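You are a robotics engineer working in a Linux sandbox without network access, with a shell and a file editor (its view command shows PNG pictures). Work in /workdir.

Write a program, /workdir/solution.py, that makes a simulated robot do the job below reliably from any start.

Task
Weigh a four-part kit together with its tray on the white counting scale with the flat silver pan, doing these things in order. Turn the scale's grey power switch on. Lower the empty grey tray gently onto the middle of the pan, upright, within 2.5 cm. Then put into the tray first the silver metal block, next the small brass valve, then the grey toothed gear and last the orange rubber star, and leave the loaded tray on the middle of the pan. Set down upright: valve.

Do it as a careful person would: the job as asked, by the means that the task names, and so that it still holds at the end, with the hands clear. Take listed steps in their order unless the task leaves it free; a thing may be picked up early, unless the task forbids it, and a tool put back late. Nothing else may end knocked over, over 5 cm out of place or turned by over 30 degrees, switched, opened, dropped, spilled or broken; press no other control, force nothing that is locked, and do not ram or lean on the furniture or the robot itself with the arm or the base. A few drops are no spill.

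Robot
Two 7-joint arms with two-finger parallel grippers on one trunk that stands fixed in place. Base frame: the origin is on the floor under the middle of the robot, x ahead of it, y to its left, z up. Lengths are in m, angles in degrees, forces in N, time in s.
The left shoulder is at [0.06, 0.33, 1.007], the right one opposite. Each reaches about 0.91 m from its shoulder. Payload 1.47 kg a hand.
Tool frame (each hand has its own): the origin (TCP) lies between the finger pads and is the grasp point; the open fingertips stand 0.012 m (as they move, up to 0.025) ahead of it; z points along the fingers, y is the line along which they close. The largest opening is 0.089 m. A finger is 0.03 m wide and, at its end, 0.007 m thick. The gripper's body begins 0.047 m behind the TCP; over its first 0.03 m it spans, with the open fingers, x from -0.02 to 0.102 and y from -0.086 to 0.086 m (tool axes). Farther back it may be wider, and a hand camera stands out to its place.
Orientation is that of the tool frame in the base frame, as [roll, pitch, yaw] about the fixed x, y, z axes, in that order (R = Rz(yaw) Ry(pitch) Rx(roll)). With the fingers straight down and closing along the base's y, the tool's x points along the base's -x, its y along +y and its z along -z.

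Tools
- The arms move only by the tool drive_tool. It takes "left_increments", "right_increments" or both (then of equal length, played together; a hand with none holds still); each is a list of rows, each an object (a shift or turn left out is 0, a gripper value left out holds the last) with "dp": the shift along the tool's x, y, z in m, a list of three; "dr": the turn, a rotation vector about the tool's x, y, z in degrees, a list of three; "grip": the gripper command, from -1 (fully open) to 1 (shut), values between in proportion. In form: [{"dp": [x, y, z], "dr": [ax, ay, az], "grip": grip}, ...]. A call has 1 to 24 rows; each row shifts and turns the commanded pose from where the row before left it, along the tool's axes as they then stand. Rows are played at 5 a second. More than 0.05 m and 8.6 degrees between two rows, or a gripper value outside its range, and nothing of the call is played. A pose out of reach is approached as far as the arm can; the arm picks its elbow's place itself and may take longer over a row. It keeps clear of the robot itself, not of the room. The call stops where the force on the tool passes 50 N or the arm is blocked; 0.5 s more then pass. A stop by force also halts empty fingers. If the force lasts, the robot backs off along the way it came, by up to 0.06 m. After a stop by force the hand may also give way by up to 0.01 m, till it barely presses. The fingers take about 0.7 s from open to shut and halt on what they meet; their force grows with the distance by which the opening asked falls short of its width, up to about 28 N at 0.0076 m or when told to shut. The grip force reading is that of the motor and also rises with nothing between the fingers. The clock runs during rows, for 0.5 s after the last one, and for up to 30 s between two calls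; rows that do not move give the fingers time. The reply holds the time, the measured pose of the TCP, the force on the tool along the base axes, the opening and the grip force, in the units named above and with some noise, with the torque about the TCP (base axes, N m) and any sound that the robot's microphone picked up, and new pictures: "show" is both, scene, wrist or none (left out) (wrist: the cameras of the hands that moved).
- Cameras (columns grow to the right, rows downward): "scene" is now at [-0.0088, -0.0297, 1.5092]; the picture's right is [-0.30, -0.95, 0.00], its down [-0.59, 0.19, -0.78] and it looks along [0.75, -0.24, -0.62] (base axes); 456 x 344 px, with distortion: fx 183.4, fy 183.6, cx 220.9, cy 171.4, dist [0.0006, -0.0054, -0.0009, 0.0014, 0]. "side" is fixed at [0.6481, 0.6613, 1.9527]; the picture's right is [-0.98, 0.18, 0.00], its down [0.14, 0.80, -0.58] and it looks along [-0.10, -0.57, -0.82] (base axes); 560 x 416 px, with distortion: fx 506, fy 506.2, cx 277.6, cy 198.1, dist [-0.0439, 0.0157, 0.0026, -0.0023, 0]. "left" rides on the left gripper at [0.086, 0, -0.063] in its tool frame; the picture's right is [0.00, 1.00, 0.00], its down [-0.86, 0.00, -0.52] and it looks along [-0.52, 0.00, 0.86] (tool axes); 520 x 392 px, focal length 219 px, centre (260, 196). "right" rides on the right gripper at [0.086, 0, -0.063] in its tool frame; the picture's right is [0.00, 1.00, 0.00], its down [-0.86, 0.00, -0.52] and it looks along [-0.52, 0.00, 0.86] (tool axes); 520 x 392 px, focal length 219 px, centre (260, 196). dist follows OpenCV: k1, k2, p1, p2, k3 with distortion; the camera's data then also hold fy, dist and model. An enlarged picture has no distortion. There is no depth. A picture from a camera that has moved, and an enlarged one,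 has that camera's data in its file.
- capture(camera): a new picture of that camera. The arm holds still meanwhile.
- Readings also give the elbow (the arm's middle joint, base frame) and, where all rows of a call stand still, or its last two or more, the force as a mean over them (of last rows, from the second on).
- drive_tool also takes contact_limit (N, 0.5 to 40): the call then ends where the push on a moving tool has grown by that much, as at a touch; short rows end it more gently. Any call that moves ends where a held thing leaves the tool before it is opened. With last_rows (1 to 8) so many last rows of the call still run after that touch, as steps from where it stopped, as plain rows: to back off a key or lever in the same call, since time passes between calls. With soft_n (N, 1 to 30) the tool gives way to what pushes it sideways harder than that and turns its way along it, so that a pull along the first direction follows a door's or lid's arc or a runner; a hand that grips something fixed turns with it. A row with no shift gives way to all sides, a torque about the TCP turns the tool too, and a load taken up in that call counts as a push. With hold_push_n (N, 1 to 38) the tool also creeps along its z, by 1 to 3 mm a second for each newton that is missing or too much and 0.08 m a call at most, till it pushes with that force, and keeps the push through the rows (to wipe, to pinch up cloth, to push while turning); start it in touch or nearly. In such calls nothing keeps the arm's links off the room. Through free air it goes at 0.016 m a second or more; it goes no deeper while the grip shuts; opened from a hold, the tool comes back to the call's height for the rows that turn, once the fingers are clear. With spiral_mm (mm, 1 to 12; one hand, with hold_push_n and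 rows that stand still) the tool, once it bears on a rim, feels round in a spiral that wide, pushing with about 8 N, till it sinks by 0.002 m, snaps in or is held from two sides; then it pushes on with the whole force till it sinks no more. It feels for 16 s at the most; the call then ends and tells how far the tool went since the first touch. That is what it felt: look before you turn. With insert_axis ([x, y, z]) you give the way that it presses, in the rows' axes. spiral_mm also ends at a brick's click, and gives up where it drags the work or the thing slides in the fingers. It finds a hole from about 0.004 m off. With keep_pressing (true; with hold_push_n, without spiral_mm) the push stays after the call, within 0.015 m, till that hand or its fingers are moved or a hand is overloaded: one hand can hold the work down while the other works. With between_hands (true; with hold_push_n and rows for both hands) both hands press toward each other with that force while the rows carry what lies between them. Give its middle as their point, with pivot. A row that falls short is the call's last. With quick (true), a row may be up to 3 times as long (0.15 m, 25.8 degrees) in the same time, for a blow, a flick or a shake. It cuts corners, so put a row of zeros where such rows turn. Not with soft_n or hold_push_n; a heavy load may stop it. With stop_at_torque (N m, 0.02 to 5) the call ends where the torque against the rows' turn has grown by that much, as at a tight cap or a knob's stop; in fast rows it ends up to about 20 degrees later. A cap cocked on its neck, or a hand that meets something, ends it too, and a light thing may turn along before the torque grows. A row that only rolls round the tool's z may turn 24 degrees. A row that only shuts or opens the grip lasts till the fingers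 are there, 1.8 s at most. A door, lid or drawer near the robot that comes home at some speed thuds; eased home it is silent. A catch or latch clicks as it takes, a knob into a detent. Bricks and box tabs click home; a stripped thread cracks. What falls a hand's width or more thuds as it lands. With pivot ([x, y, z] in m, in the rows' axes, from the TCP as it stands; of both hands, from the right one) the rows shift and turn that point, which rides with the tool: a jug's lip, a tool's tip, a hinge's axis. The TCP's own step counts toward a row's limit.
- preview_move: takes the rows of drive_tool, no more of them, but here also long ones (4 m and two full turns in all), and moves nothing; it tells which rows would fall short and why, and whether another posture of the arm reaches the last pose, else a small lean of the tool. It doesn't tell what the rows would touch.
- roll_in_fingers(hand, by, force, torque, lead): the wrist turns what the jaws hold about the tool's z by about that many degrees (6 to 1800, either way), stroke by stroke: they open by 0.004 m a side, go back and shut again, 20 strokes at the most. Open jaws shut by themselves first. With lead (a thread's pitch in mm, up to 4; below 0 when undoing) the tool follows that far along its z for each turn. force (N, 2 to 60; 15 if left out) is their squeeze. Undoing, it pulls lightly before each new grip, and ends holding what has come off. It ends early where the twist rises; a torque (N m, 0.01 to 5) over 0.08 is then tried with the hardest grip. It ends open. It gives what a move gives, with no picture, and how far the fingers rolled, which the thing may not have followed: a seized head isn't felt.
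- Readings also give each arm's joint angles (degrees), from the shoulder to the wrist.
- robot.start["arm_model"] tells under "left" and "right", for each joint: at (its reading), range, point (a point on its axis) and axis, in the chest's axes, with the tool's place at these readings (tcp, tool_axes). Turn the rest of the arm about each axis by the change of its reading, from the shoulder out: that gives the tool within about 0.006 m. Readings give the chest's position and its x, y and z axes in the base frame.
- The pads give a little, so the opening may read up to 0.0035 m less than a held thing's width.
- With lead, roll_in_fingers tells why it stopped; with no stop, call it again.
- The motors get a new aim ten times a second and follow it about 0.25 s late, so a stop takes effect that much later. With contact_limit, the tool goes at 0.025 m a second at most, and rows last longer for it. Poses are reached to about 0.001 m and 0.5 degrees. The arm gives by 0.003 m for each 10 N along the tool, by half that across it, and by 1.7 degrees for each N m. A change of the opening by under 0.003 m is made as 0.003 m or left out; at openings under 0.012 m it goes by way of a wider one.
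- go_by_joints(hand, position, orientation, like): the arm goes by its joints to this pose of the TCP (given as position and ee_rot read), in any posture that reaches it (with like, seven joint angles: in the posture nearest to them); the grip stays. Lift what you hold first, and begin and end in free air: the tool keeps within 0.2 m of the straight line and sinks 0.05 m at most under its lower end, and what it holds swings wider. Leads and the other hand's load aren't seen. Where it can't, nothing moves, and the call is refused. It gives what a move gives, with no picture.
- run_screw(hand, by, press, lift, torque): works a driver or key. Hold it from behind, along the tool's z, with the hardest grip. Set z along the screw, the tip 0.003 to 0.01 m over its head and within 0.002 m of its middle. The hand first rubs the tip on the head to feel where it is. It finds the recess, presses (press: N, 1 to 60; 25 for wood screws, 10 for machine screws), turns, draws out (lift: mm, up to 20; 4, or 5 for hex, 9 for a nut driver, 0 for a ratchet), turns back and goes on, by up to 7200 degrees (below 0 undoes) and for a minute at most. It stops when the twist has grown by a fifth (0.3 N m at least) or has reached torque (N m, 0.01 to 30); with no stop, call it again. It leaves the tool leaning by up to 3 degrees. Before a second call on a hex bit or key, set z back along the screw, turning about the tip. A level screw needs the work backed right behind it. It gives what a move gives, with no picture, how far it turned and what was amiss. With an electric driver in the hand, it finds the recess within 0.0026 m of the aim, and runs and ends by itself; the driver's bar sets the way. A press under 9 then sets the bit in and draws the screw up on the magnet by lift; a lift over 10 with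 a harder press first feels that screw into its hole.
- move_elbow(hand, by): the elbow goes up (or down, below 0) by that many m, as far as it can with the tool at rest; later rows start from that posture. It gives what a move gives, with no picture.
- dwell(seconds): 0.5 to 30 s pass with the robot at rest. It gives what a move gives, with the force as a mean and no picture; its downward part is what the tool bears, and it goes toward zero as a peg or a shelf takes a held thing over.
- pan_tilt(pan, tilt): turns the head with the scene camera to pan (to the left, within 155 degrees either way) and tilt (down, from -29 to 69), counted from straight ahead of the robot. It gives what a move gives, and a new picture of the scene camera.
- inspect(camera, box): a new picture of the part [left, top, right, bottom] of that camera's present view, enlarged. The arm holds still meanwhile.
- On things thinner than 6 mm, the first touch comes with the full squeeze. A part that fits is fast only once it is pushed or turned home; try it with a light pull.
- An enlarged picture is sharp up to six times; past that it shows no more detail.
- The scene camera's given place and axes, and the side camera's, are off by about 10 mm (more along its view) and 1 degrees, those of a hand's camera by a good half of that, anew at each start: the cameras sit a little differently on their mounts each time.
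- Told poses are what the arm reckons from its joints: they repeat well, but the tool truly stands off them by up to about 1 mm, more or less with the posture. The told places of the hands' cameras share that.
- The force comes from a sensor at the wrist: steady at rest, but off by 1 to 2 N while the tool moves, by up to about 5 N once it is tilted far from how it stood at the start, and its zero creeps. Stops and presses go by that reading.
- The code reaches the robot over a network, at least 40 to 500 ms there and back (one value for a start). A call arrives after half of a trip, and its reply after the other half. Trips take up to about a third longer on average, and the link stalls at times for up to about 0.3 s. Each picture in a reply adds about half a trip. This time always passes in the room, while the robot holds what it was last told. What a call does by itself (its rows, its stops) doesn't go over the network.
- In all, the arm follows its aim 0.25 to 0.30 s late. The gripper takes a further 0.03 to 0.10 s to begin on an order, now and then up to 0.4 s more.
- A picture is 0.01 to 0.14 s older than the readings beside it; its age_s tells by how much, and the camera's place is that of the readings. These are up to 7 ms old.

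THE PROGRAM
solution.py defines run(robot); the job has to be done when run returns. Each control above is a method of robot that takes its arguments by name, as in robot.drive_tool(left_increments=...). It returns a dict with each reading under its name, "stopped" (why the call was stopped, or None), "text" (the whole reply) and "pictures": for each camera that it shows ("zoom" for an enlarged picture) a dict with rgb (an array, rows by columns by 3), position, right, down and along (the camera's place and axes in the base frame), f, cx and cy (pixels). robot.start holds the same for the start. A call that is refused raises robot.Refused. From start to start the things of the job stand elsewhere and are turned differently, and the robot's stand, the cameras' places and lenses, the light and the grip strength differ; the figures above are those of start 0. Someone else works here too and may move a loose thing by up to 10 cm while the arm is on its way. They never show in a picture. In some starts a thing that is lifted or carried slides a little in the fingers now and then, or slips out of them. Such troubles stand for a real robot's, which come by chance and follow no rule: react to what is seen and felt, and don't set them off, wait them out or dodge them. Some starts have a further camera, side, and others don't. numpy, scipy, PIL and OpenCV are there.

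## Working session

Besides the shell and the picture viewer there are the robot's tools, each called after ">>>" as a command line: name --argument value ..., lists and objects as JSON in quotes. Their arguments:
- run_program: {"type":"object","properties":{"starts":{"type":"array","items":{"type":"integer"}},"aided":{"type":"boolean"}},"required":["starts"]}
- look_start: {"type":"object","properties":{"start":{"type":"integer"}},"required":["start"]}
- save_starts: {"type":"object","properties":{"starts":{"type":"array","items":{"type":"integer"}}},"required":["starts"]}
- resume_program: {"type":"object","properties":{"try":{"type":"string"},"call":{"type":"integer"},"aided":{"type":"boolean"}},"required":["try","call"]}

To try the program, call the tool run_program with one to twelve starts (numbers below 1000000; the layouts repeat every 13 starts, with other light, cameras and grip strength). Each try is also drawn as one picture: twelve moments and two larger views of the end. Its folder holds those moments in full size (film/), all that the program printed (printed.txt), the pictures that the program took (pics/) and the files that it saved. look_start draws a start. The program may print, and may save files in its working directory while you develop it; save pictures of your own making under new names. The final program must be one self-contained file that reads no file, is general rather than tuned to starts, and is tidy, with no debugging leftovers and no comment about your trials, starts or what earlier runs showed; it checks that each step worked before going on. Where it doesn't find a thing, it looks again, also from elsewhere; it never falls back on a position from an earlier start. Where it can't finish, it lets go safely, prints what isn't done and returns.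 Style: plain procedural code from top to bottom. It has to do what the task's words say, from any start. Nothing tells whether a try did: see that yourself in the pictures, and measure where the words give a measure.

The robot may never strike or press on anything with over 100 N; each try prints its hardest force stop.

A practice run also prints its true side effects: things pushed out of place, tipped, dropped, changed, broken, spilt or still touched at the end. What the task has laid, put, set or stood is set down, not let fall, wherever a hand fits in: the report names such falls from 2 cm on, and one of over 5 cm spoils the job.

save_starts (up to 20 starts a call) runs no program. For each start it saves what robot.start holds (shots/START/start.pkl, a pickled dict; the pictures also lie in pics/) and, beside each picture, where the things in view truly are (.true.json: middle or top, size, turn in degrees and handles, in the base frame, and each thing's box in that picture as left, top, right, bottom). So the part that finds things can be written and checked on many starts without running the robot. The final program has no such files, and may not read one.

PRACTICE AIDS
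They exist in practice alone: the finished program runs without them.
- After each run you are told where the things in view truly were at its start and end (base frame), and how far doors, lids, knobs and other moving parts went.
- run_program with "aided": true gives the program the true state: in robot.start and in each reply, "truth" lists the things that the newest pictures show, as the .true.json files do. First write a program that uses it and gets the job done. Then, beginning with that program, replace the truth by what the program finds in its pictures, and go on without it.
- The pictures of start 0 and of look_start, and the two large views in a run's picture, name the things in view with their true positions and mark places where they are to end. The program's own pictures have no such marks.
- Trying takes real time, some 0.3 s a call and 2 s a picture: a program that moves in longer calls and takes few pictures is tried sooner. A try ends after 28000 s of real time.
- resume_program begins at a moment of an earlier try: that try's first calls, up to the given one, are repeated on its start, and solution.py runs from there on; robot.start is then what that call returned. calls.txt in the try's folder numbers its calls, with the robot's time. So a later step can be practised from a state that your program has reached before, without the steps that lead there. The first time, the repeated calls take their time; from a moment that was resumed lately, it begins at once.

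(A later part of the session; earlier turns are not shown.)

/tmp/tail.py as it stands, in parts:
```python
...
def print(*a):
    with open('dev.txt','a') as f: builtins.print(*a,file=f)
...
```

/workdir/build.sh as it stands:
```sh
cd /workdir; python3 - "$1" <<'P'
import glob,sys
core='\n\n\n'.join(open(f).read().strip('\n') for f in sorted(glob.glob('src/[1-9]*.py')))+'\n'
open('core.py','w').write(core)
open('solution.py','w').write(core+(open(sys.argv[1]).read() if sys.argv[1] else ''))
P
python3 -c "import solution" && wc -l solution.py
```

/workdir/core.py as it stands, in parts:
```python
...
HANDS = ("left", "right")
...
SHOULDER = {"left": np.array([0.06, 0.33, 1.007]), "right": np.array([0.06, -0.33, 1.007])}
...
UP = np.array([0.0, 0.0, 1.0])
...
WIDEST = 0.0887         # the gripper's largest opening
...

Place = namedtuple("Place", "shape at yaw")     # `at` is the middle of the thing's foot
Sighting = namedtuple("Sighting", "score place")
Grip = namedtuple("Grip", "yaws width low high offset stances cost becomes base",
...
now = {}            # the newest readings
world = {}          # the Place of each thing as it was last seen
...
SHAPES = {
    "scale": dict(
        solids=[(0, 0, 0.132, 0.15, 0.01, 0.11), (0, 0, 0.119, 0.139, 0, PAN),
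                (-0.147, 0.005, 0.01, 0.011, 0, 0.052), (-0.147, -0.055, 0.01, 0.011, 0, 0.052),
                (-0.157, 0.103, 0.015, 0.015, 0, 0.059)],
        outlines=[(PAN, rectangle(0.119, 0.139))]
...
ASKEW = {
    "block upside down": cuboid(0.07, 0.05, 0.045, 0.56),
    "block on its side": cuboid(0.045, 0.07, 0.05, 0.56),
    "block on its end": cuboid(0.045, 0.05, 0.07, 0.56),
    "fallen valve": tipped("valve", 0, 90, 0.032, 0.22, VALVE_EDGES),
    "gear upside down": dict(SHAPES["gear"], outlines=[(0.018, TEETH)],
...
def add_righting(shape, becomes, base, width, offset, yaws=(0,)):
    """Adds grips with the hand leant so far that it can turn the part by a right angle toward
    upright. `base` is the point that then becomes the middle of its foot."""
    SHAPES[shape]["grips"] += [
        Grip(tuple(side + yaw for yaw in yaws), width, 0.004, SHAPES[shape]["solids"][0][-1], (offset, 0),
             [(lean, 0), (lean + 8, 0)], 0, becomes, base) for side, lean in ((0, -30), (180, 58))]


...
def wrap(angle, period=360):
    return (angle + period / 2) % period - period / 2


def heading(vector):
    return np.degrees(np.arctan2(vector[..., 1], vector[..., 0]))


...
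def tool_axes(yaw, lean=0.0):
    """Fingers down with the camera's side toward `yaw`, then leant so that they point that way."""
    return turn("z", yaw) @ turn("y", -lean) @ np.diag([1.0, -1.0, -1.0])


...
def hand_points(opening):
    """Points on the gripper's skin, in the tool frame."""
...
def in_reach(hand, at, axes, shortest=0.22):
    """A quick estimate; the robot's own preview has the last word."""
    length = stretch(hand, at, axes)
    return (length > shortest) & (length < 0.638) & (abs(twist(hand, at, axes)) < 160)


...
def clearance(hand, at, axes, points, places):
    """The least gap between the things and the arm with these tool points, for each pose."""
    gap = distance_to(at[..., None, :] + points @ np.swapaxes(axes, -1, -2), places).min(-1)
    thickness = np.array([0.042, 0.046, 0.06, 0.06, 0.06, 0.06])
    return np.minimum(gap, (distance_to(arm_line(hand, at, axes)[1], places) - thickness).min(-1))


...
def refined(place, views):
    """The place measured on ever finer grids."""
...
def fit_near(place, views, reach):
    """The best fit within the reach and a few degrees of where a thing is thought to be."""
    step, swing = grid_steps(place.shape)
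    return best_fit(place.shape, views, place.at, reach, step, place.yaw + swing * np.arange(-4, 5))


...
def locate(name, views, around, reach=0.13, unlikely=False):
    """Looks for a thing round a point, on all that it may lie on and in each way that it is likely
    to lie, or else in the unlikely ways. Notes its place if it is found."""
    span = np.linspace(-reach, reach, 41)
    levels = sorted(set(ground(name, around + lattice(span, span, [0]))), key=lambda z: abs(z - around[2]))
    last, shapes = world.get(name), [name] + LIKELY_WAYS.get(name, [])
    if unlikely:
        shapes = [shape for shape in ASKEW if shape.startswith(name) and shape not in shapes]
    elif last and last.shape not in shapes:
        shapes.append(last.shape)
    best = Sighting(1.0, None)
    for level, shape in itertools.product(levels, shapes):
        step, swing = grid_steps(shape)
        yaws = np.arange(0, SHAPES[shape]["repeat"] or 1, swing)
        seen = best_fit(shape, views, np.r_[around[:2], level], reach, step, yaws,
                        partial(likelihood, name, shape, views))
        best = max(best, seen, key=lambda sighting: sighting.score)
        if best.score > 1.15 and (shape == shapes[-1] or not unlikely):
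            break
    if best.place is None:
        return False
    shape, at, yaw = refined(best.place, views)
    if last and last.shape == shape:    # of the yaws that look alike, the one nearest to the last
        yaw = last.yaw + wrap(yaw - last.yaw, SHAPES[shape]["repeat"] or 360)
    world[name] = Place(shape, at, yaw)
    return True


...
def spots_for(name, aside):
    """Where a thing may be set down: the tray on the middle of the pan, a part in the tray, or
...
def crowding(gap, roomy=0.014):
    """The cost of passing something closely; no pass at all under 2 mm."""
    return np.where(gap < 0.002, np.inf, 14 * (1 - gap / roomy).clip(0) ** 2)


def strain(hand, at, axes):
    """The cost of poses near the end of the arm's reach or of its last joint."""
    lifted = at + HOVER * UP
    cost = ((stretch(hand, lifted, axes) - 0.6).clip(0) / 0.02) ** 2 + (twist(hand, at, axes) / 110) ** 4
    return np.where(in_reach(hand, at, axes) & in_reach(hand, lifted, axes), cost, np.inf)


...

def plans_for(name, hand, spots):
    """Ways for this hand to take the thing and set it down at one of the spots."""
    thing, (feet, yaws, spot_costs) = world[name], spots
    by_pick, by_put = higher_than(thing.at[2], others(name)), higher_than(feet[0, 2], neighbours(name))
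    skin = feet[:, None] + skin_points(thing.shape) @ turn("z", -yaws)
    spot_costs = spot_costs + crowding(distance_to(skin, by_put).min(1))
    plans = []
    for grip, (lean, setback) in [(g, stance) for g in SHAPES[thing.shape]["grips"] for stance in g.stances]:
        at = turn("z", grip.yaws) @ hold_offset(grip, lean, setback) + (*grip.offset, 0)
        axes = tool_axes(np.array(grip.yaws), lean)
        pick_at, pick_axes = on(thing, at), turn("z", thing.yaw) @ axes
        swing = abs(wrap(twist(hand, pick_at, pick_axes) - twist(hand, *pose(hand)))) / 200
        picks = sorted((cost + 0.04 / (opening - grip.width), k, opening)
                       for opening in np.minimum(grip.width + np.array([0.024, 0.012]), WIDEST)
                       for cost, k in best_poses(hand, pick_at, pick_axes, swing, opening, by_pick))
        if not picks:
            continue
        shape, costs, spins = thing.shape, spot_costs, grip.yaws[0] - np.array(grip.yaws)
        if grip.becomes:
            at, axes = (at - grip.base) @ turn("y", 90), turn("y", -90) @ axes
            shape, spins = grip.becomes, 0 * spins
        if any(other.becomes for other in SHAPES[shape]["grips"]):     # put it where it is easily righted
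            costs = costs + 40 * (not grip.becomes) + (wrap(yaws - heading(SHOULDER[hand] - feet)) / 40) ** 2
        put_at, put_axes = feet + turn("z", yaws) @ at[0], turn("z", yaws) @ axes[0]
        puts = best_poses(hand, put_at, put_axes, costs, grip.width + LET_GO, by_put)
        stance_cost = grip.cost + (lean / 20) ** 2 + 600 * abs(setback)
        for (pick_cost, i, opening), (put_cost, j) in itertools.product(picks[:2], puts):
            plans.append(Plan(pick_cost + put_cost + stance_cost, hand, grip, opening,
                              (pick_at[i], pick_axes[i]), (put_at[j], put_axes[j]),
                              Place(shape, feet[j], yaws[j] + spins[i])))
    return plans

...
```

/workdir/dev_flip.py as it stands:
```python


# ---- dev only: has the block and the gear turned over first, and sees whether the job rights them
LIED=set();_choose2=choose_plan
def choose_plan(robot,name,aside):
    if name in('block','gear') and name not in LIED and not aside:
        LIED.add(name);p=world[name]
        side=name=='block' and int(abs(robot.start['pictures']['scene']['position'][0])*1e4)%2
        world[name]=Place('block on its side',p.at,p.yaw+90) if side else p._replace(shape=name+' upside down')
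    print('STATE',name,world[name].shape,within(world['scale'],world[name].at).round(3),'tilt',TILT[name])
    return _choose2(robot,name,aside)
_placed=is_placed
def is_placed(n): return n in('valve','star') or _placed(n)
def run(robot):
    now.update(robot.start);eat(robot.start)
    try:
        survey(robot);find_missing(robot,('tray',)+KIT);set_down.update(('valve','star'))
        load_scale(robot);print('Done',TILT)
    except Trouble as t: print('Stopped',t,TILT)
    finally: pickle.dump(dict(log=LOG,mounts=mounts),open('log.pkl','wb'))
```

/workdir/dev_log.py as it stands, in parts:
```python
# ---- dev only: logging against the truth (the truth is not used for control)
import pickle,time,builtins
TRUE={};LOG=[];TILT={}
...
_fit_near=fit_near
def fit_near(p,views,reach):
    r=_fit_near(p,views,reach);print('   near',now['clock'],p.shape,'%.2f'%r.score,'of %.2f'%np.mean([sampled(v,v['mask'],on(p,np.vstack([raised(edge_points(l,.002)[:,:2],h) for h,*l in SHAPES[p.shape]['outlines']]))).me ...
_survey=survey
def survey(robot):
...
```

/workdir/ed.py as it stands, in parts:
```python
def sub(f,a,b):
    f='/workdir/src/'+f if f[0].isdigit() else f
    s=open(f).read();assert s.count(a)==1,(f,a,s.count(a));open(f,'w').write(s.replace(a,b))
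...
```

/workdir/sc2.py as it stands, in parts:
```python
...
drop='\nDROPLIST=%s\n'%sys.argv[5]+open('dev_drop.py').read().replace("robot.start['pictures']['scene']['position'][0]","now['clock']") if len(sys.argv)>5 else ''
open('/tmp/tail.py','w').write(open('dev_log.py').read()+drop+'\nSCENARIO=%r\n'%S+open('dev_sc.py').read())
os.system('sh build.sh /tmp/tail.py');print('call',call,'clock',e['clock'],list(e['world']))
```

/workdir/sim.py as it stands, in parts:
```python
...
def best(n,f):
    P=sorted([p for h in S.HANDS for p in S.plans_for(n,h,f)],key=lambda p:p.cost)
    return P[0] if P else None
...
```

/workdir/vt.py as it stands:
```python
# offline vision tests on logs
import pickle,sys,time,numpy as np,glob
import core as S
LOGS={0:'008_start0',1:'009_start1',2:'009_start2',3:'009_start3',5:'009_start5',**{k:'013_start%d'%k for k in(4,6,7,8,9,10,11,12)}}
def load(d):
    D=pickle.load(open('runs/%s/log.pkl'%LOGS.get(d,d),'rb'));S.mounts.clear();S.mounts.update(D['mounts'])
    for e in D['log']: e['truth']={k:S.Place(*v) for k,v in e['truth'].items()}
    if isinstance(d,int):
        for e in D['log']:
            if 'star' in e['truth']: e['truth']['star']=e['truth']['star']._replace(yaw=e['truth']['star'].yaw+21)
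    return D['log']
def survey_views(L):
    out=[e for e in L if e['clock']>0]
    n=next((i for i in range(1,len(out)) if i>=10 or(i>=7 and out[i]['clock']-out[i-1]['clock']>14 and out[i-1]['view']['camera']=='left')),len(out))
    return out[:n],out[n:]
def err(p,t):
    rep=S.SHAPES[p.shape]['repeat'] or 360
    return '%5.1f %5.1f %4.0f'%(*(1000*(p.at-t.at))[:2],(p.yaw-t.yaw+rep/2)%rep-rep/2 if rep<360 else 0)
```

```bash
cd /workdir; for d in runs/036*; do echo == $d; grep -v "   see.* \(tray\|star\|valve\|silencer\) \|near\|ARM" $d/dev.txt | cut -c1-150; done
```

```text
== runs/036_start130
   see 113.5 block 10 1.44  -0,-0,0/-0 18s
   see 113.5 gear 10 2.05  0,0,0/3 3s
survey ['scale 0,-0,0/0', 'tester -1,0,0/0']
STATE tray tray [-0.147 -0.313  0.   ] tilt 0
151.6 tray right cost 1.8 open 0.028 lean 0 twist 1 67 [0.    0.    0.126] 36.4s
   grip True 0.0038 25.0 put z 0.9596
   stop 184.5 r  the force on the tool changed  [0.6019, -0.1, 0.9601] [0.2, -0.1, -1.3] 0.0038
STATE block block upside down [0.043 0.365 0.   ] tilt 0
217.4 block left cost 17.3 open 0.074 lean -22 twist 158 81 [-0.18  0.27  0.  ] 8.4s
   grip True 0.0499 27.2 put z 0.8378
   stop 252.7 l  the force on the tool changed  [0.4963, 0.1627, 0.8385] [0.2, -0.7, -3.7] 0.0499
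   see 286.7 block 3 0.42 0.50 0.43 1.46 block on its end -0,0,0/53 TILT 90 3s
STATE block block on its end [-0.18  0.27  0.  ] tilt 90
286.7 block left cost 4.2 open 0.074 lean -22 twist 79 15 [-0.1   0.29  0.  ] 5.0s
   grip True 0.0528 26.3 put z 0.8303
   stop 326.7 l  the force on the tool changed  [0.5841, 0.1899, 0.8319] [0.4, -1.1, -3.9] 0.0528
   see 368.0 block 3 1.39  -0,-0,0/0 TILT 180 1s
   see 368.0 gear 3 2.36  0,-0,0/3 0s
STATE block block [-0.1   0.29  0.  ] tilt 180
380.5 block right cost 5.2 open 0.074 lean 24 twist -45 -17 [ 0.028 -0.039  0.13 ] 16.7s
   see 391.9 block 1 1.04 1.04 0.98 0.71 0.63 0.70 0.74 0.78 0.39 0.34 0.32 0.00 block upside down 0,-1,0/0 TILT 180 2s
STATE block block upside down [-0.099  0.289  0.   ] tilt 180
412.7 block left cost 11.3 open 0.074 lean 58 twist 15 18 [-0.14  0.27  0.  ] 26.7s
   grip True 0.0499 26.8 put z 0.8415
   stop 444.3 l  the force on the tool changed  [0.5448, 0.1692, 0.8401] [0.8, -1.1, -3.3] 0.0499
   see 490.0 block 3 0.49 0.55 0.44 1.52 block on its end -0,-0,0/-80 TILT 90 3s
STATE block block on its end [-0.142  0.269  0.   ] tilt 90
503.6 block right cost 16.0 open 0.074 lean -22 twist 134 -14 [-0.08  0.29  0.  ] 17.0s
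   grip True 0.0518 26.9 put z 0.8303
   stop 543.1 r  the force on the tool changed  [0.6041, 0.1923, 0.8307] [-0.4, -0.2, -4.0] 0.0515
   see 600.9 block 3 1.74  0,-1,0/0 1s
   see 600.9 gear 3 2.55  0,-0,0/3 0s
STATE block block [-0.078  0.291  0.   ] tilt 0
613.5 block right cost 5.0 open 0.074 lean 24 twist -14 -17 [ 0.028 -0.039  0.13 ] 18.6s
   see 624.9 block 1 1.61  0,0,0/0 0s
   grip True 0.0499 27.0 put z 0.9657
   stop 649.9 r  the force on the tool changed  [0.7047, -0.1381, 0.9663] [0.4, -0.3, -2.4] 0.0499
   see 689.0 block 3 1.91  -1,1,0/0 1s
STATE gear gear upside down [-0.058  0.374  0.   ] tilt 0
698.0 gear left cost 11.5 open 0.083 lean -22 twist -21 81 [-0.16  0.27  0.  ] 9.6s
   grip True 0.0576 26.5 put z 0.8329
   stop 733.1 l  the force on the tool changed  [0.5115, 0.1543, 0.8344] [0.1, -0.7, -0.2] 0.0576
   see 766.7 gear 3 0.46 0.26 1.40 gear on its rim -2,2,11/89 TILT 90 3s
STATE gear gear on its rim [-0.163  0.274  0.   ] tilt 90
766.7 gear left cost 7.4 open 0.083 lean -22 twist 77 45 [-0.08  0.29  0.  ] 6.9s
   grip True 0.0582 26.8 put z 0.8242
   stop 805.2 l  the force on the tool changed  [0.6007, 0.1896, 0.8291] [0.7, -0.8, -0.5] 0.0582
   stop 806.7 l  the force on the tool changed  [0.6, 0.19, 0.8289] [-0.1, -0.4, 0.4] 0.0582
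   see 840.9 gear 3 0.63 1.97 gear upside down 0,-0,0/-3 TILT 180 0s
STATE gear gear upside down [-0.079  0.29   0.   ] tilt 180
840.9 gear left cost 11.5 open 0.083 lean 58 twist -51 -11 [-0.14  0.27  0.  ] 2.2s
   grip True 0.0589 27.2 put z 0.8352
   stop 873.7 l  the force on the tool changed  [0.5528, 0.1613, 0.8346] [0.5, -0.8, -2.3] 0.0589
   see 907.1 gear 3 0.45 0.28 1.41 gear on its rim 1,-5,10/89 TILT 90 3s
STATE gear gear on its rim [-0.142  0.268  0.   ] tilt 90
921.1 gear right cost 12.2 open 0.083 lean -30 twist 101 -46 [-0.1   0.31  0.  ] 22.2s
   grip True 0.0589 26.9 put z 0.8250
   stop 960.3 r  the force on the tool changed  [0.5793, 0.2107, 0.8253] [0.4, -0.1, -0.8] 0.0589
   see 1005.6 gear 3 2.70  0,-1,0/3 0s
STATE gear gear [-0.097  0.311  0.   ] tilt 0
1015.8 gear right cost 4.4 open 0.083 lean 24 twist -27 -54 [-0.02   0.034  0.13 ] 13.7s
   see 1027.2 gear 1 2.26  -1,-0,0/3 0s
   grip True 0.0582 26.8 put z 0.9578
   stop 1052.1 r  the force on the tool changed  [0.6598, -0.0661, 0.958] [0.4, -0.4, -2.5] 0.0582
   see 1075.7 block 3 1.93  -1,2,0/0 1s
   see 1075.7 gear 3 2.09  1,1,0/3 0s
Done {'tray': 0, 'block': 0, 'valve': 0, 'gear': 0, 'star': 0}
== runs/036_start133
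   see 72.6 block 10 1.50  -0,-1,0/0 36s
   see 72.6 gear 10 1.94  0,-0,0/3 6s
survey ['scale -1,1,0/-0', 'tester -2,-1,0/0']
STATE tray tray [-0.151 -0.326  0.   ] tilt 0
111.5 tray right cost 1.9 open 0.028 lean 0 twist 20 69 [0.    0.    0.126] 38.8s
   grip True 0.004 25.9 put z 0.9596
   stop 141.5 r  the force on the tool changed  [0.4251, -0.4961, 0.9653] [0.2, 0.1, -1.1] 0.004
   stop 142.8 r  the force on the tool changed  [0.4253, -0.4962, 0.9649] [0.1, 0.1, 0.2] 0.004
STATE block block on its side [-0.143  0.354  0.   ] tilt 0
172.0 block right cost 4.5 open 0.089 lean -22 twist -91 -82 [-0.08  0.33  0.  ] 2.6s
   grip True 0.0699 28.0 put z 0.8288
   stop 199.9 r  the force on the tool changed  [0.6572, -0.2604, 0.8322] [0.2, 0.1, -2.7] 0.0699
   stop 201.1 r  the force on the tool changed  [0.6574, -0.2605, 0.8321] [0.4, 0.0, -2.5] 0.0699
   see 230.5 block 3 0.75 0.86 1.31 block on its side -0,1,0/90 TILT 90 2s
STATE block block on its side [-0.077  0.328  0.   ] tilt 90
230.5 block right cost 5.2 open 0.089 lean -22 twist 98 -82 [-0.08  0.33  0.  ] 3.9s
   grip True 0.0699 27.7 put z 0.8288
   stop 269.1 r  the force on the tool changed  [0.6579, -0.2599, 0.8292] [0.4, 0.3, -2.7] 0.0699
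   see 299.5 block 3 1.91  -1,1,0/-0 1s
STATE block block [-0.079  0.33   0.   ] tilt 0
299.5 block right cost 4.1 open 0.074 lean 0 twist 8 -12 [ 0.028 -0.04   0.13 ] 3.0s
   see 310.8 block 1 1.91  -1,1,0/0 0s
   grip True 0.05 28.2 put z 0.9616
   stop 333.0 r  the force on the tool changed  [0.4722, -0.5988, 0.9649] [0.5, 0.3, -1.9] 0.05
   stop 334.4 r  the force on the tool changed  [0.4722, -0.5989, 0.9648] [0.3, 0.1, -1.4] 0.05
   see 362.0 block 3 1.80  0,1,0/0 1s
STATE gear gear upside down [-0.162  0.478  0.   ] tilt 0
362.0 gear right cost 10.7 open 0.083 lean -22 twist 106 -86 [-0.12  0.33  0.  ] 3.8s
   grip True 0.0587 27.7 put z 0.8329
   stop 405.0 r  the force on the tool changed  [0.6253, -0.2169, 0.8341] [0.5, 0.0, 0.6] 0.0583
   see 435.7 gear 3 0.44 0.26 1.32 gear on its rim 7,1,11/88 TILT 90 3s
STATE gear gear on its rim [-0.115  0.327  0.   ] tilt 90
435.7 gear right cost 11.2 open 0.071 lean -30 twist -84 -83 [-0.1   0.33  0.  ] 5.8s
   grip True 0.0587 27.6 put z 0.8250
   stop 466.0 r  the force on the tool changed  [0.6441, -0.248, 0.8311] [0.5, 0.5, -0.3] 0.0587
   stop 467.4 r  the force on the tool changed  [0.644, -0.2479, 0.8311] [0.6, 0.2, 0.4] 0.0587
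   see 499.0 gear 3 0.56 1.86 gear upside down -1,1,0/-3 TILT 180 0s
STATE gear gear upside down [-0.098  0.329  0.   ] tilt 180
499.0 gear right cost 9.6 open 0.083 lean -22 twist -46 -86 [-0.12  0.33  0.  ] 2.0s
   grip True 0.0576 28.1 put z 0.8329
   stop 528.7 r  the force on the tool changed  [0.6251, -0.2176, 0.8313] [0.7, 0.0, -0.3] 0.0576
   see 559.8 gear 3 0.48 0.28 1.41 gear on its rim 0,3,10/-90 TILT 90 4s
STATE gear gear on its rim [-0.115  0.333  0.   ] tilt 90
559.8 gear right cost 7.7 open 0.071 lean -22 twist -83 -83 [-0.1   0.33  0.  ] 5.6s
   grip True 0.0583 28.0 put z 0.8242
   stop 590.6 r  the force on the tool changed  [0.644, -0.2486, 0.8252] [1.0, 0.2, -0.1] 0.0583
   see 622.4 gear 3 2.66  -0,0,0/4 0s
STATE gear gear [-0.099  0.329  0.   ] tilt 0
622.4 gear right cost 2.6 open 0.083 lean 0 twist -39 -37 [-0.028  0.032  0.13 ] 2.1s
   see 630.1 gear 1 2.10  -0,1,0/3 0s
   grip True 0.0576 28.0 put z 0.9535
   stop 652.2 r  the force on the tool changed  [0.4835, -0.5091, 0.9575] [0.7, 0.2, -1.4] 0.0576
   stop 653.8 r  the force on the tool changed  [0.4832, -0.5089, 0.9575] [0.2, 0.2, -1.1] 0.0576
   see 681.5 block 3 1.94  0,1,0/0 1s
   see 681.5 gear 3 2.24  0,1,0/3 0s
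Done {'tray': 0, 'block': 0, 'valve': 0, 'gear': 0, 'star': 0}
== runs/036_start137
   see 99.7 block 10 1.34  -0,-1,0/-0 25s
   see 99.7 gear 10 2.02  1,-0,0/3 4s
survey ['scale -1,-1,0/0', 'tester -0,-0,0/0']
STATE tray tray [-0.1   -0.309  0.   ] tilt 0
138.9 tray right cost 1.9 open 0.028 lean 0 twist -44 3 [0.    0.    0.126] 41.2s
   grip True 0.0041 25.4 put z 0.9596
   stop 173.4 r  the force on the tool changed  [0.479, -0.3492, 0.9597] [0.3, -0.2, -1.3] 0.0041
STATE block block upside down [0.071 0.423 0.   ] tilt 0
206.9 block right cost 16.7 open 0.062 lean 58 twist -6 9 [-0.1   0.31  0.  ] 3.0s
   grip True 0.0499 28.2 put z 0.8415
   stop 244.6 r  the force on the tool changed  [0.3815, 0.0642, 0.8436] [0.8, -0.4, -3.0] 0.0499
   see 289.9 block 3 0.45 0.51 0.44 1.39 block on its end -1,1,0/-40 TILT 90 3s
   see 289.9 gear 3 2.09  0,0,0/3 0s
STATE block block on its end [-0.101  0.311  0.   ] tilt 90
289.9 block left cost 3.4 open 0.074 lean -22 twist -79 40 [-0.1   0.31  0.  ] 7.9s
   grip True 0.0519 27.5 put z 0.8303
   stop 329.5 l  the force on the tool changed  [0.3831, 0.0594, 0.8315] [-0.1, -0.2, -4.1] 0.0516
   see 365.6 block 3 1.23  -1,0,0/-0 TILT 180 1s
   see 365.6 gear 3 2.19  0,-0,0/3 0s
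STATE block block [-0.1   0.31  0.  ] tilt 180
379.3 block right cost 3.7 open 0.074 lean 0 twist -51 -5 [ 0.027 -0.041  0.13 ] 20.6s
   see 390.2 block 1 1.15 1.09 1.02 0.70 0.65 0.68 0.66 0.78  1,-2,0/-1 TILT 180 2s
   grip True 0.0499 27.6 put z 0.9616
   stop 419.2 r  the force on the tool changed  [0.5072, -0.2922, 0.9612] [0.7, -0.3, -2.6] 0.0499
   see 465.4 block 3 1.22  -3,1,0/-0 TILT 180 1s
STATE gear gear upside down [-0.103  0.194  0.   ] tilt 0
465.4 gear right cost 7.9 open 0.083 lean -22 twist 54 -112 [-0.1   0.31  0.  ] 5.2s
   grip True 0.0589 27.5 put z 0.8329
   stop 511.5 r  the force on the tool changed  [0.3701, 0.0743, 0.832] [-0.1, -0.5, 0.4] 0.0589
   see 557.9 gear 3 0.45 0.28 1.34 gear on its rim -2,-4,11/89 TILT 90 3s
STATE gear gear on its rim [-0.103  0.304  0.   ] tilt 90
557.9 gear left cost 7.7 open 0.083 lean -22 twist -19 12 [-0.1   0.29  0.  ] 7.7s
   grip True 0.0583 28.2 put z 0.8242
   stop 594.4 l  the force on the tool changed  [0.3797, 0.038, 0.8293] [-0.2, -0.8, -0.8] 0.0583
   stop 596.0 l  the force on the tool changed  [0.3796, 0.038, 0.8292] [-0.2, -0.8, -0.4] 0.0583
   see 656.1 gear 3 0.97 2.21 gear upside down -1,-0,0/-3 TILT 180 0s
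STATE gear gear upside down [-0.099  0.289  0.   ] tilt 180
667.4 gear right cost 7.0 open 0.083 lean -22 twist 3 -112 [-0.1   0.31  0.  ] 14.4s
   grip True 0.0589 28.0 put z 0.8329
   stop 704.3 r  the force on the tool changed  [0.3697, 0.0739, 0.8338] [0.3, -0.3, 0.0] 0.0589
   see 750.9 gear 3 0.46 0.23 1.41 gear on its rim 1,2,10/90 TILT 90 4s
STATE gear gear on its rim [-0.101  0.308  0.   ] tilt 90
750.9 gear left cost 4.0 open 0.083 lean -22 twist -19 12 [-0.1   0.29  0.  ] 7.7s
   grip True 0.058 27.6 put z 0.8242
   stop 787.7 l  the force on the tool changed  [0.3796, 0.0381, 0.8253] [-0.2, 0.1, -0.5] 0.058
   see 847.8 gear 3 2.72  -1,0,0/3 0s
STATE gear gear [-0.099  0.289  0.   ] tilt 0
859.4 gear right cost 2.2 open 0.083 lean 0 twist -3 -46 [-0.025  0.031  0.13 ] 19.5s
   see 870.1 gear 1 2.36  -0,0,0/3 0s
   grip True 0.0583 27.8 put z 0.9535
   stop 897.3 r  the force on the tool changed  [0.4534, -0.2203, 0.953] [0.1, -0.2, -1.7] 0.0583
   see 931.6 block 3 1.27  -3,1,0/-0 TILT 180 1s
   see 931.6 gear 3 1.98  -2,-1,0/3 0s
Done {'tray': 0, 'block': 180, 'valve': 0, 'gear': 0, 'star': 0}
== runs/036_start141
   see 80.5 block 10 1.56  -0,-1,0/0 37s
   see 80.5 gear 10 1.42  1,-1,0/3 7s
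survey ['scale -1,-0,0/-0', 'tester -1,-2,0/-0']
STATE tray tray [ 0.099 -0.239  0.   ] tilt 0
176.1 tray right cost 2.1 open 0.028 lean 0 twist -78 -5 [0.    0.    0.126] 4.1s
   grip True 0.004 25.6 put z 0.9596
   stop 211.2 r  the force on the tool changed  [0.4104, -0.6213, 0.966] [-0.7, -0.2, -1.1] 0.004
   stop 212.7 r  the force on the tool changed  [0.4107, -0.6213, 0.9658] [-0.2, 0.0, 0.1] 0.004
STATE block block upside down [-0.146  0.43   0.   ] tilt 0
243.6 block right cost 11.3 open 0.062 lean -22 twist -131 -112 [-0.12  0.27  0.  ] 3.2s
   grip True 0.05 28.0 put z 0.8378
   stop 274.8 r  the force on the tool changed  [0.5885, -0.2682, 0.8374] [-0.1, 0.1, -3.0] 0.05
   see 308.7 block 3 0.54 0.56 0.46 1.51 block on its end -1,-0,0/21 TILT 90 3s
STATE block block on its end [-0.121  0.271  0.   ] tilt 90
308.7 block right cost 42.5 open 0.069 lean 0 twist -21 -82 [-0.1   0.31  0.  ] 4.2s
   grip True 0.0452 27.8 put z 0.8573
   stop 341.1 r  the force on the tool changed  [0.6294, -0.2619, 0.858] [0.0, 0.3, -1.8] 0.0448
   see 374.1 block 3 0.56 0.65 0.50 1.51 block on its end -0,-0,0/-84 TILT 90 3s
STATE block block on its end [-0.1    0.311  0.   ] tilt 90
374.1 block right cost 42.5 open 0.069 lean 0 twist -82 -82 [-0.1   0.31  0.  ] 4.9s
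   grip True 0.0452 28.0 put z 0.8573
   stop 403.3 r  the force on the tool changed  [0.6288, -0.2625, 0.8573] [-0.1, 0.1, -2.7] 0.0452
   see 435.9 block 3 0.59 0.70 0.52 1.54 block on its end 0,0,0/-83 TILT 90 3s
STATE block block on its end [-0.1   0.31  0.  ] tilt 90
435.9 block right cost 42.5 open 0.069 lean 0 twist -82 -82 [-0.1   0.31  0.  ] 6.1s
   grip True 0.0448 27.6 put z 0.8573
   stop 465.2 r  the force on the tool changed  [0.6296, -0.2629, 0.8573] [0.1, 0.2, -2.3] 0.0448
   see 497.8 block 3 0.57 0.64 0.52 1.58 block on its end 0,1,0/-3 TILT 90 3s
STATE block block on its end [-0.1   0.31  0.  ] tilt 90
497.8 block right cost 42.5 open 0.069 lean 0 twist -82 -82 [-0.1   0.31  0.  ] 4.6s
   grip True 0.0448 28.3 put z 0.8573
   stop 526.9 r  the force on the tool changed  [0.629, -0.2621, 0.8571] [-0.4, 0.3, -2.4] 0.0448
   see 559.5 block 3 0.55 0.64 0.51 1.57 block on its end 0,-0,0/-3 TILT 90 3s
STATE block block on its end [-0.1   0.31  0.  ] tilt 90
559.5 block right cost 42.5 open 0.069 lean 0 twist -82 -82 [-0.1   0.31  0.  ] 5.1s
   grip True 0.0448 28.0 put z 0.8573
   stop 589.3 r  the force on the tool changed  [0.6297, -0.2626, 0.8571] [0.1, 0.2, -2.1] 0.0448
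   see 621.9 block 3 0.53 0.65 0.52 1.49 block on its end -0,0,0/-1 TILT 90 3s
STATE block block on its end [-0.099  0.31   0.   ] tilt 90
621.9 block right cost 42.5 open 0.069 lean 0 twist -82 -82 [-0.1   0.31  0.  ] 5.5s
   grip True 0.0448 27.6 put z 0.8573
   stop 650.4 r  the force on the tool changed  [0.6292, -0.2624, 0.8651] [0.0, 0.1, -2.1] 0.0448
   stop 651.9 r  the force on the tool changed  [0.6294, -0.2624, 0.8651] [-0.2, -0.1, -1.5] 0.0448
   see 684.5 block 3 0.58 0.67 0.51 1.47 block on its end 0,-0,0/82 TILT 90 3s
STATE block block on its end [-0.099  0.31   0.   ] tilt 90
684.5 block right cost 42.5 open 0.069 lean 0 twist -82 -82 [-0.1   0.31  0.  ] 4.5s
   grip False 0.0 22.8 put z 0.8573
the block could not be gripped where it was
   see 735.4 block 3 0.61 0.71 0.65 1.17 block on its end 0,0,0/11 TILT 90 13s
STATE block block on its end [-0.154  0.257  0.   ] tilt 90
735.4 block right cost 3.5 open 0.074 lean -22 twist 5 -22 [-0.1   0.31  0.  ] 15.8s
   grip True 0.0544 27.1 put z 0.8303
   stop 781.3 r  the force on the tool changed  [0.6335, -0.264, 0.8299] [-0.2, 0.4, -2.3] 0.0544
   see 829.1 block 3 1.94  1,-0,0/0 1s
STATE block block [-0.1   0.31  0.  ] tilt 0
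829.1 block right cost 3.9 open 0.074 lean 0 twist -22 -12 [ 0.028 -0.039  0.13 ] 3.4s
   see 839.4 block 1 1.76  0,-1,0/-0 0s
   grip True 0.05 27.7 put z 0.9616
   stop 865.2 r  the force on the tool changed  [0.4719, -0.6002, 0.9615] [-0.2, -0.1, -1.3] 0.05
   see 895.7 block 3 1.76  -0,0,0/0 1s
STATE gear gear upside down [-0.162  0.591  0.   ] tilt 0
895.7 gear right cost 11.9 open 0.083 lean 58 twist -46 -22 [-0.14  0.27  0.  ] 3.1s
   grip True 0.058 28.1 put z 0.8352
   stop 931.8 r  the force on the tool changed  [0.5877, -0.2667, 0.835] [-0.1, 0.2, -1.7] 0.058
   see 963.8 gear 3 0.52 0.25 1.26 gear on its rim -2,1,6/88 TILT 90 3s
STATE gear gear on its rim [-0.142  0.262  0.   ] tilt 90
963.8 gear right cost 42.2 open 0.083 lean 0 twist -24 8 [-0.1   0.31  0.  ] 8.2s
   grip True 0.0592 27.8 put z 0.8370
   stop 996.1 r  the force on the tool changed  [0.6295, -0.2628, 0.8369] [-0.4, 0.3, -1.6] 0.0589
   see 1027.0 gear 3 0.48 0.26 1.47 gear on its rim -2,-0,6/-90 TILT 90 3s
STATE gear gear on its rim [-0.1   0.31  0.  ] tilt 90
1027.0 gear right cost 42.4 open 0.083 lean 0 twist 9 8 [-0.1   0.31  0.  ] 5.6s
   grip True 0.0589 27.5 put z 0.8370
   stop 1060.4 r  the force on the tool changed  [0.6298, -0.2619, 0.8365] [-0.3, -0.1, -1.6] 0.0589
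   see 1091.5 gear 3 0.47 0.29 1.53 gear on its rim -2,-1,6/90 TILT 90 3s
STATE gear gear on its rim [-0.1    0.311  0.   ] tilt 90
1091.5 gear right cost 42.3 open 0.083 lean 0 twist 8 8 [-0.1   0.31  0.  ] 4.7s
   grip True 0.0589 27.9 put z 0.8370
   stop 1124.7 r  the force on the tool changed  [0.6297, -0.2619, 0.8401] [-0.4, 0.0, -1.6] 0.0589
   stop 1126.1 r  the force on the tool changed  [0.6296, -0.2617, 0.84] [-0.4, 0.0, -1.7] 0.0589
   see 1157.3 gear 3 0.48 0.25 1.45 gear on its rim -2,0,7/-90 TILT 90 3s
STATE gear gear on its rim [-0.102  0.312  0.   ] tilt 90
1157.3 gear right cost 42.3 open 0.083 lean 0 twist 8 8 [-0.1   0.31  0.  ] 4.3s
   grip True 0.0583 27.6 put z 0.8370
   stop 1190.4 r  the force on the tool changed  [0.6287, -0.2621, 0.8373] [-0.3, 0.1, -2.0] 0.0583
   see 1221.4 gear 3 0.48 0.27 1.26 gear on its rim -2,-1,11/89 TILT 90 3s
STATE gear gear on its rim [-0.107  0.314  0.   ] tilt 90
1221.4 gear right cost 42.3 open 0.083 lean 0 twist 7 8 [-0.1   0.31  0.  ] 4.9s
   grip True 0.0583 28.2 put z 0.8370
   stop 1253.4 r  the force on the tool changed  [0.6295, -0.2619, 0.8367] [-0.4, 0.2, -1.9] 0.0583
   see 1284.6 gear 3 0.51 0.31 1.27 gear on its rim -2,0,1/90 TILT 90 3s
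STATE gear gear on its rim [-0.085  0.302  0.   ] tilt 90
1284.6 gear right cost 42.6 open 0.083 lean -8 twist 10 8 [-0.1   0.31  0.  ] 4.3s
   grip True 0.058 27.7 put z 0.8389
   stop 1318.0 r  the force on the tool changed  [0.6292, -0.2622, 0.8381] [-0.1, -0.1, -1.9] 0.058
   see 1348.8 gear 3 0.47 0.27 1.32 gear on its rim -2,3,6/-89 TILT 90 3s
STATE gear gear on its rim [-0.099  0.309  0.   ] tilt 90
1348.8 gear right cost 42.4 open 0.083 lean 0 twist 9 8 [-0.1   0.31  0.  ] 4.2s
   grip True 0.0589 27.5 put z 0.8370
   stop 1374.2 r  the held thing left the tool;  [0.6283, -0.2635, 0.9121] [-0.2, -0.1, 0.0] 0.0
the gear slipped out
   see 1405.0 gear 3 0.49 0.28 0.40 0.26 0.48 0.29 0.47 0.27 0.34 0.26 NOT FOUND 5s
   see 1435.6 gear 3 0.47 0.29 0.55 0.28 0.42 0.30 0.44 0.27 0.38 0.24 NOT FOUND 5s
   see 1466.0 block 3 1.74  -0,0,0/0 1s
   see 1466.0 gear 3 0.44 0.30 0.49 0.27 0.45 0.27 0.53 0.30 NOT FOUND 4s
   see 1500.7 gear 3 0.52 0.30 0.59 0.28 0.42 0.30 0.40 0.25 NOT FOUND 4s
   see 1529.9 gear 3 0.45 0.28 0.48 0.25 0.49 0.27 0.46 0.26 NOT FOUND 4s
   see 1554.5 gear 3 0.48 0.29 0.43 0.26 NOT FOUND 2s
   see 1571.8 gear 3 0.50 0.28 0.44 0.25 0.43 0.25 0.41 0.23 NOT FOUND 4s
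   see 1599.4 gear 3 1.25 0.40 0.45 0.51 0.79 gear on its rim -1,-2,5/90 TILT 90 25s
STATE gear gear on its rim [-0.101  0.309  0.   ] tilt 90
1599.4 gear right cost 5.8 open 0.083 lean -22 twist 10 -22 [-0.1   0.31  0.  ] 30.0s
   grip True 0.0583 27.9 put z 0.8242
   stop 1656.6 r  the force on the tool changed  [0.6304, -0.2624, 0.8267] [0.2, 0.3, -0.4] 0.0583
   see 1696.9 gear 3 2.46  1,0,0/3 0s
STATE gear gear [-0.099  0.311  0.   ] tilt 0
1696.9 gear right cost 2.5 open 0.083 lean 0 twist -58 -37 [-0.028  0.032  0.13 ] 2.5s
   see 1704.5 gear 1 1.79  -0,0,0/3 0s
   grip True 0.0583 28.1 put z 0.9535
   stop 1716.7 r  the held thing left the tool;  [0.6291, -0.2625, 0.9446] [0.4, -0.3, -0.1] 0.0
the gear slipped out
   see 1748.4 gear 3 1.89  0,-0,0/3 1s
STATE gear gear [-0.101  0.317  0.   ] tilt 0
1748.4 gear right cost 2.5 open 0.083 lean 0 twist -61 -37 [-0.028  0.032  0.13 ] 3.9s
   see 1756.5 gear 1 1.60  -1,-0,0/3 0s
   grip True 0.0583 28.1 put z 0.9535
   stop 1780.5 r  the force on the tool changed  [0.4828, -0.5091, 0.9528] [0.3, -0.3, -1.5] 0.0583
   see 1812.0 block 3 1.77  -0,0,0/0 1s
   see 1812.0 gear 3 2.24  1,0,0/3 0s
Done {'tray': 0, 'block': 0, 'valve': 0, 'gear': 0, 'star': 0}
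```

```bash
cd /workdir && cat > t24.py <<'E'
from vt import *
from core import *
cv2.setNumThreads(1)
np.set_printoptions(precision=2,suppress=True,linewidth=200)
R={}
for r in sorted(glob.glob('runs/027*')+glob.glob('runs/036*')+glob.glob('runs/019*')):
    L=[e for e in load(r[5:]) if e['tool'] is not None and 'scale' in e['world']]
    for n in('block','gear'):
      for i,e in enumerate(L):
        T=e['truth'].get(n);tilt=e.get('tilt',{}).get(n,0)
        if T is None or n not in e['world'] or 3<tilt<177: continue
        W=Place(*e['world'][n])
        if np.linalg.norm((W.at-T.at)[:2])>.008: continue
        def close(e): return np.linalg.norm((e['tool'][0]-T.at)[:2])<.17 and np.linalg.norm(e['truth'][n].at-T.at)<.003
        sets=[]
        if close(e) and e['opening']<.085 and .08<e['tool'][0][2]-W.at[2]<.13 and np.linalg.norm((e['tool'][0]-T.at)[:2])<.03 and e['opening']>.06: sets.append([e])
        if i>1 and all(close(x) and x['opening']>.087 for x in L[i-2:i+1]) and e['clock']-L[i-2]['clock']<22: sets.append(L[i-2:i+1])
        for E in sets:
            v=[x['view'] for x in E];p=W._replace(yaw=T.yaw)
            up=max(fit_near(p._replace(shape=n,yaw=p.yaw+k),v,.008).score for k in((0,180) if n=='block' else(0,)));dn=fit_near(p._replace(shape=n+' upside down'),v,.008).score
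            if max(up,dn)>1: R.setdefault((n,len(E),tilt>90),[]).append(up/dn)
for k in sorted(R): a=np.sort(R[k]);print(k,len(a),a[:6],np.median(a).round(2),a[-4:])
E
python3 t24.py
```

```text
('block', 1, False) 13 [1.18 1.19 1.22 1.23 1.24 1.27] 1.28 [1.33 1.36 1.37 1.41]
('block', 1, True) 2 [0.83 0.88] 0.86 [0.83 0.88]
('block', 3, False) 55 [1.15 1.15 1.16 1.17 1.17 1.17] 1.25 [1.34 1.35 1.36 1.36]
('block', 3, True) 4 [0.82 0.83 0.83 0.84] 0.83 [0.82 0.83 0.83 0.84]
('gear', 1, False) 26 [0.73 0.73 0.74 0.76 0.76 0.79] 0.96 [1.05 1.12 1.17 1.18]
('gear', 3, False) 41 [1.12 1.19 1.22 1.34 1.35 1.37] 1.77 [2.39 2.4  2.46 2.62]
('gear', 3, True) 3 [0.3  0.33 0.38] 0.33 [0.3  0.33 0.38]
```

```bash
cd /workdir && cat > t25.py <<'E'
from vt import *
from core import *
cv2.setNumThreads(1)
o=[]
for r in sorted(glob.glob('runs/027*')+glob.glob('runs/036*')+glob.glob('runs/019*')+glob.glob('runs/017*')+glob.glob('runs/029*')):
    L=[e for e in load(r[5:]) if e['tool'] is not None and e['clock']>0]
    V=[e['view'] for e in L if 'tray' not in e['world']];e=next(e for e in L if 'block' in e['world']);p=Place(*e['world']['block'])
    o.append(fit_near(p,V,.003).score/fit_near(p._replace(shape='block upside down'),V,.003).score)
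print(np.sort(o).round(2))
E
python3 t25.py
```

```text
[1.14 1.15 1.16 1.16 1.17 1.17 1.18 1.18 1.18 1.19 1.2  1.2  1.2  1.2
 1.2  1.2  1.21 1.21 1.21 1.23 1.23 1.23 1.24 1.24 1.24 1.26 1.26 1.26
 1.27 1.28 1.28 1.28 1.29 1.29 1.29 1.31 1.33 1.34]
```

```bash
cd /workdir && python3 - <<'E'
from ed import *
sub('4_find.py','''    shape, at, yaw = refined(best.place, views)
''','''    shape, at, yaw = refined(best.place, views)
    if shape == "block":                # its underside looks much the same, but has no bolts
        shape = max(shapes[:2], key=lambda way: fit_near(Place(way, at, yaw), views, 0.003).score)
''')
sub('6_plan.py','''def plans_for(''','''def righting_cost(feet, yaws, places):
    """How hard it will be to right a part that is set down tipped at each of these spots."""
    costs, at = [], feet + 0.03 * UP
    for hand, (side, lean) in itertools.product(HANDS, RIGHTING_STANCES):
        axes = tool_axes(yaws + side, lean)
        gap = clearance(hand, at, axes, hand_points(WIDEST), places)
        costs.append(strain(hand, at, axes) + crowding(gap) + (lean / 30) ** 2
                     + 9 * ~in_reach(hand, at, axes, 0.31))
    return np.min(costs, 0).clip(None, 30)


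def plans_for(''')
sub('6_plan.py','''    plans = []
    for grip, (lean''','''    plans, later = [], righting_cost(feet, yaws, by_put) if thing.shape in ASKEW else 0
    for grip, (lean''')
sub('6_plan.py','''        if any(other.becomes for other in SHAPES[shape]["grips"]):     # put it where it is easily righted
            costs = costs + 40 * (not grip.becomes) + (wrap(yaws - heading(SHOULDER[hand] - feet)) / 40) ** 2
''','''        if any(other.becomes for other in SHAPES[shape]["grips"]):
            costs = costs + later + 40 * (not grip.becomes)
''')
sub('1_shapes.py','for side, lean in ((0, -30), (180, 58))]','for side, lean in RIGHTING_STANCES]')
sub('1_shapes.py','''
Place = namedtuple''','''RIGHTING_STANCES = ((0, -30), (180, 58))    # the yaw and lean from which it can swing by a right angle

Place = namedtuple''')
sub('dev_log.py',"def fit_near(p,views,reach):\n","def fit_near(p,views,reach):\n    if sys._getframe(1).f_code.co_name=='<lambda>': return _fit_near(p,views,reach)\n")
sub('dev_log.py','import pickle,time,builtins','import pickle,time,builtins,sys')
E
sh build.sh; awk 'length>110 {print FILENAME": "FNR}' src/*.py
cat > t26.py <<'E'
from vt import *
from core import *
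import core
st=pickle.load(open('shots/0/start.pkl','rb'));now.update(st)
for k in range(100,112):
    L=load('027_start%d'%k);e=next(e for e in L if len(e['world'])==8);world.clear();world.update({n:Place(*v) for n,v in e['world'].items()})
    o=[]
    for name,shape in(('block','block upside down'),('valve','fallen valve'),('gear','gear upside down')):
        old=world[name];world[name]=old._replace(shape=shape,yaw=old.yaw+77);s=''
        t=time.time()
        for step in range(5):
            sp=spots_for(name,False);P=sorted((p for h in HANDS for p in plans_for(name,h,sp)),key=rating)
            if not P: s+=' NONE';break
            p=P[0];s+=' %s%.0f'%('R' if p.grip.becomes else 'm',p.cost);world[name]=p.goal
            if p.goal.shape==name: break
        o.append(name+s+' (%.0fs)'%(time.time()-t));world[name]=old
    print(k%13,' | '.join(o),flush=True)
E
python3 t26.py
```

```text
1386 solution.py
9 block R5 R4 (3s) | valve R4 (3s) | gear R5 R4 (3s)
10 block R9 R4 (3s) | valve m46 R4 (4s) | gear R5 R4 (3s)
11 block R6 R4 (3s) | valve R3 (1s) | gear R9 R4 (2s)
12 block R5 R3 (2s) | valve m45 R4 (4s) | gear R14 R6 (2s)
0 block R6 R4 (2s) | valve m50 R4 (3s) | gear R4 R4 (2s)
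1 block R7 R4 (2s) | valve m48 R4 (4s) | gear R5 R3 (2s)
2 block R5 R4 (3s) | valve m47 R4 (6s) | gear R5 R4 (4s)
3 block R5 R4 (3s) | valve R4 (2s) | gear R9 R19 (3s)
4 block R18 R4 (3s) | valve m46 R4 (5s) | gear R9 R3 (3s)
5 block R6 R4 (3s) | valve R4 (2s) | gear R4 R3 (3s)
6 block R22 R4 (2s) | valve R3 (3s) | gear R5 R4 (3s)
7 block m44 R5 R4 (5s) | valve NONE (1s) | gear R5 R4 (3s)
```

```bash
cd /workdir; cat dev_log.py dev_flip.py >/tmp/tail.py; sh build.sh /tmp/tail.py
```

```text
1481 solution.py
```

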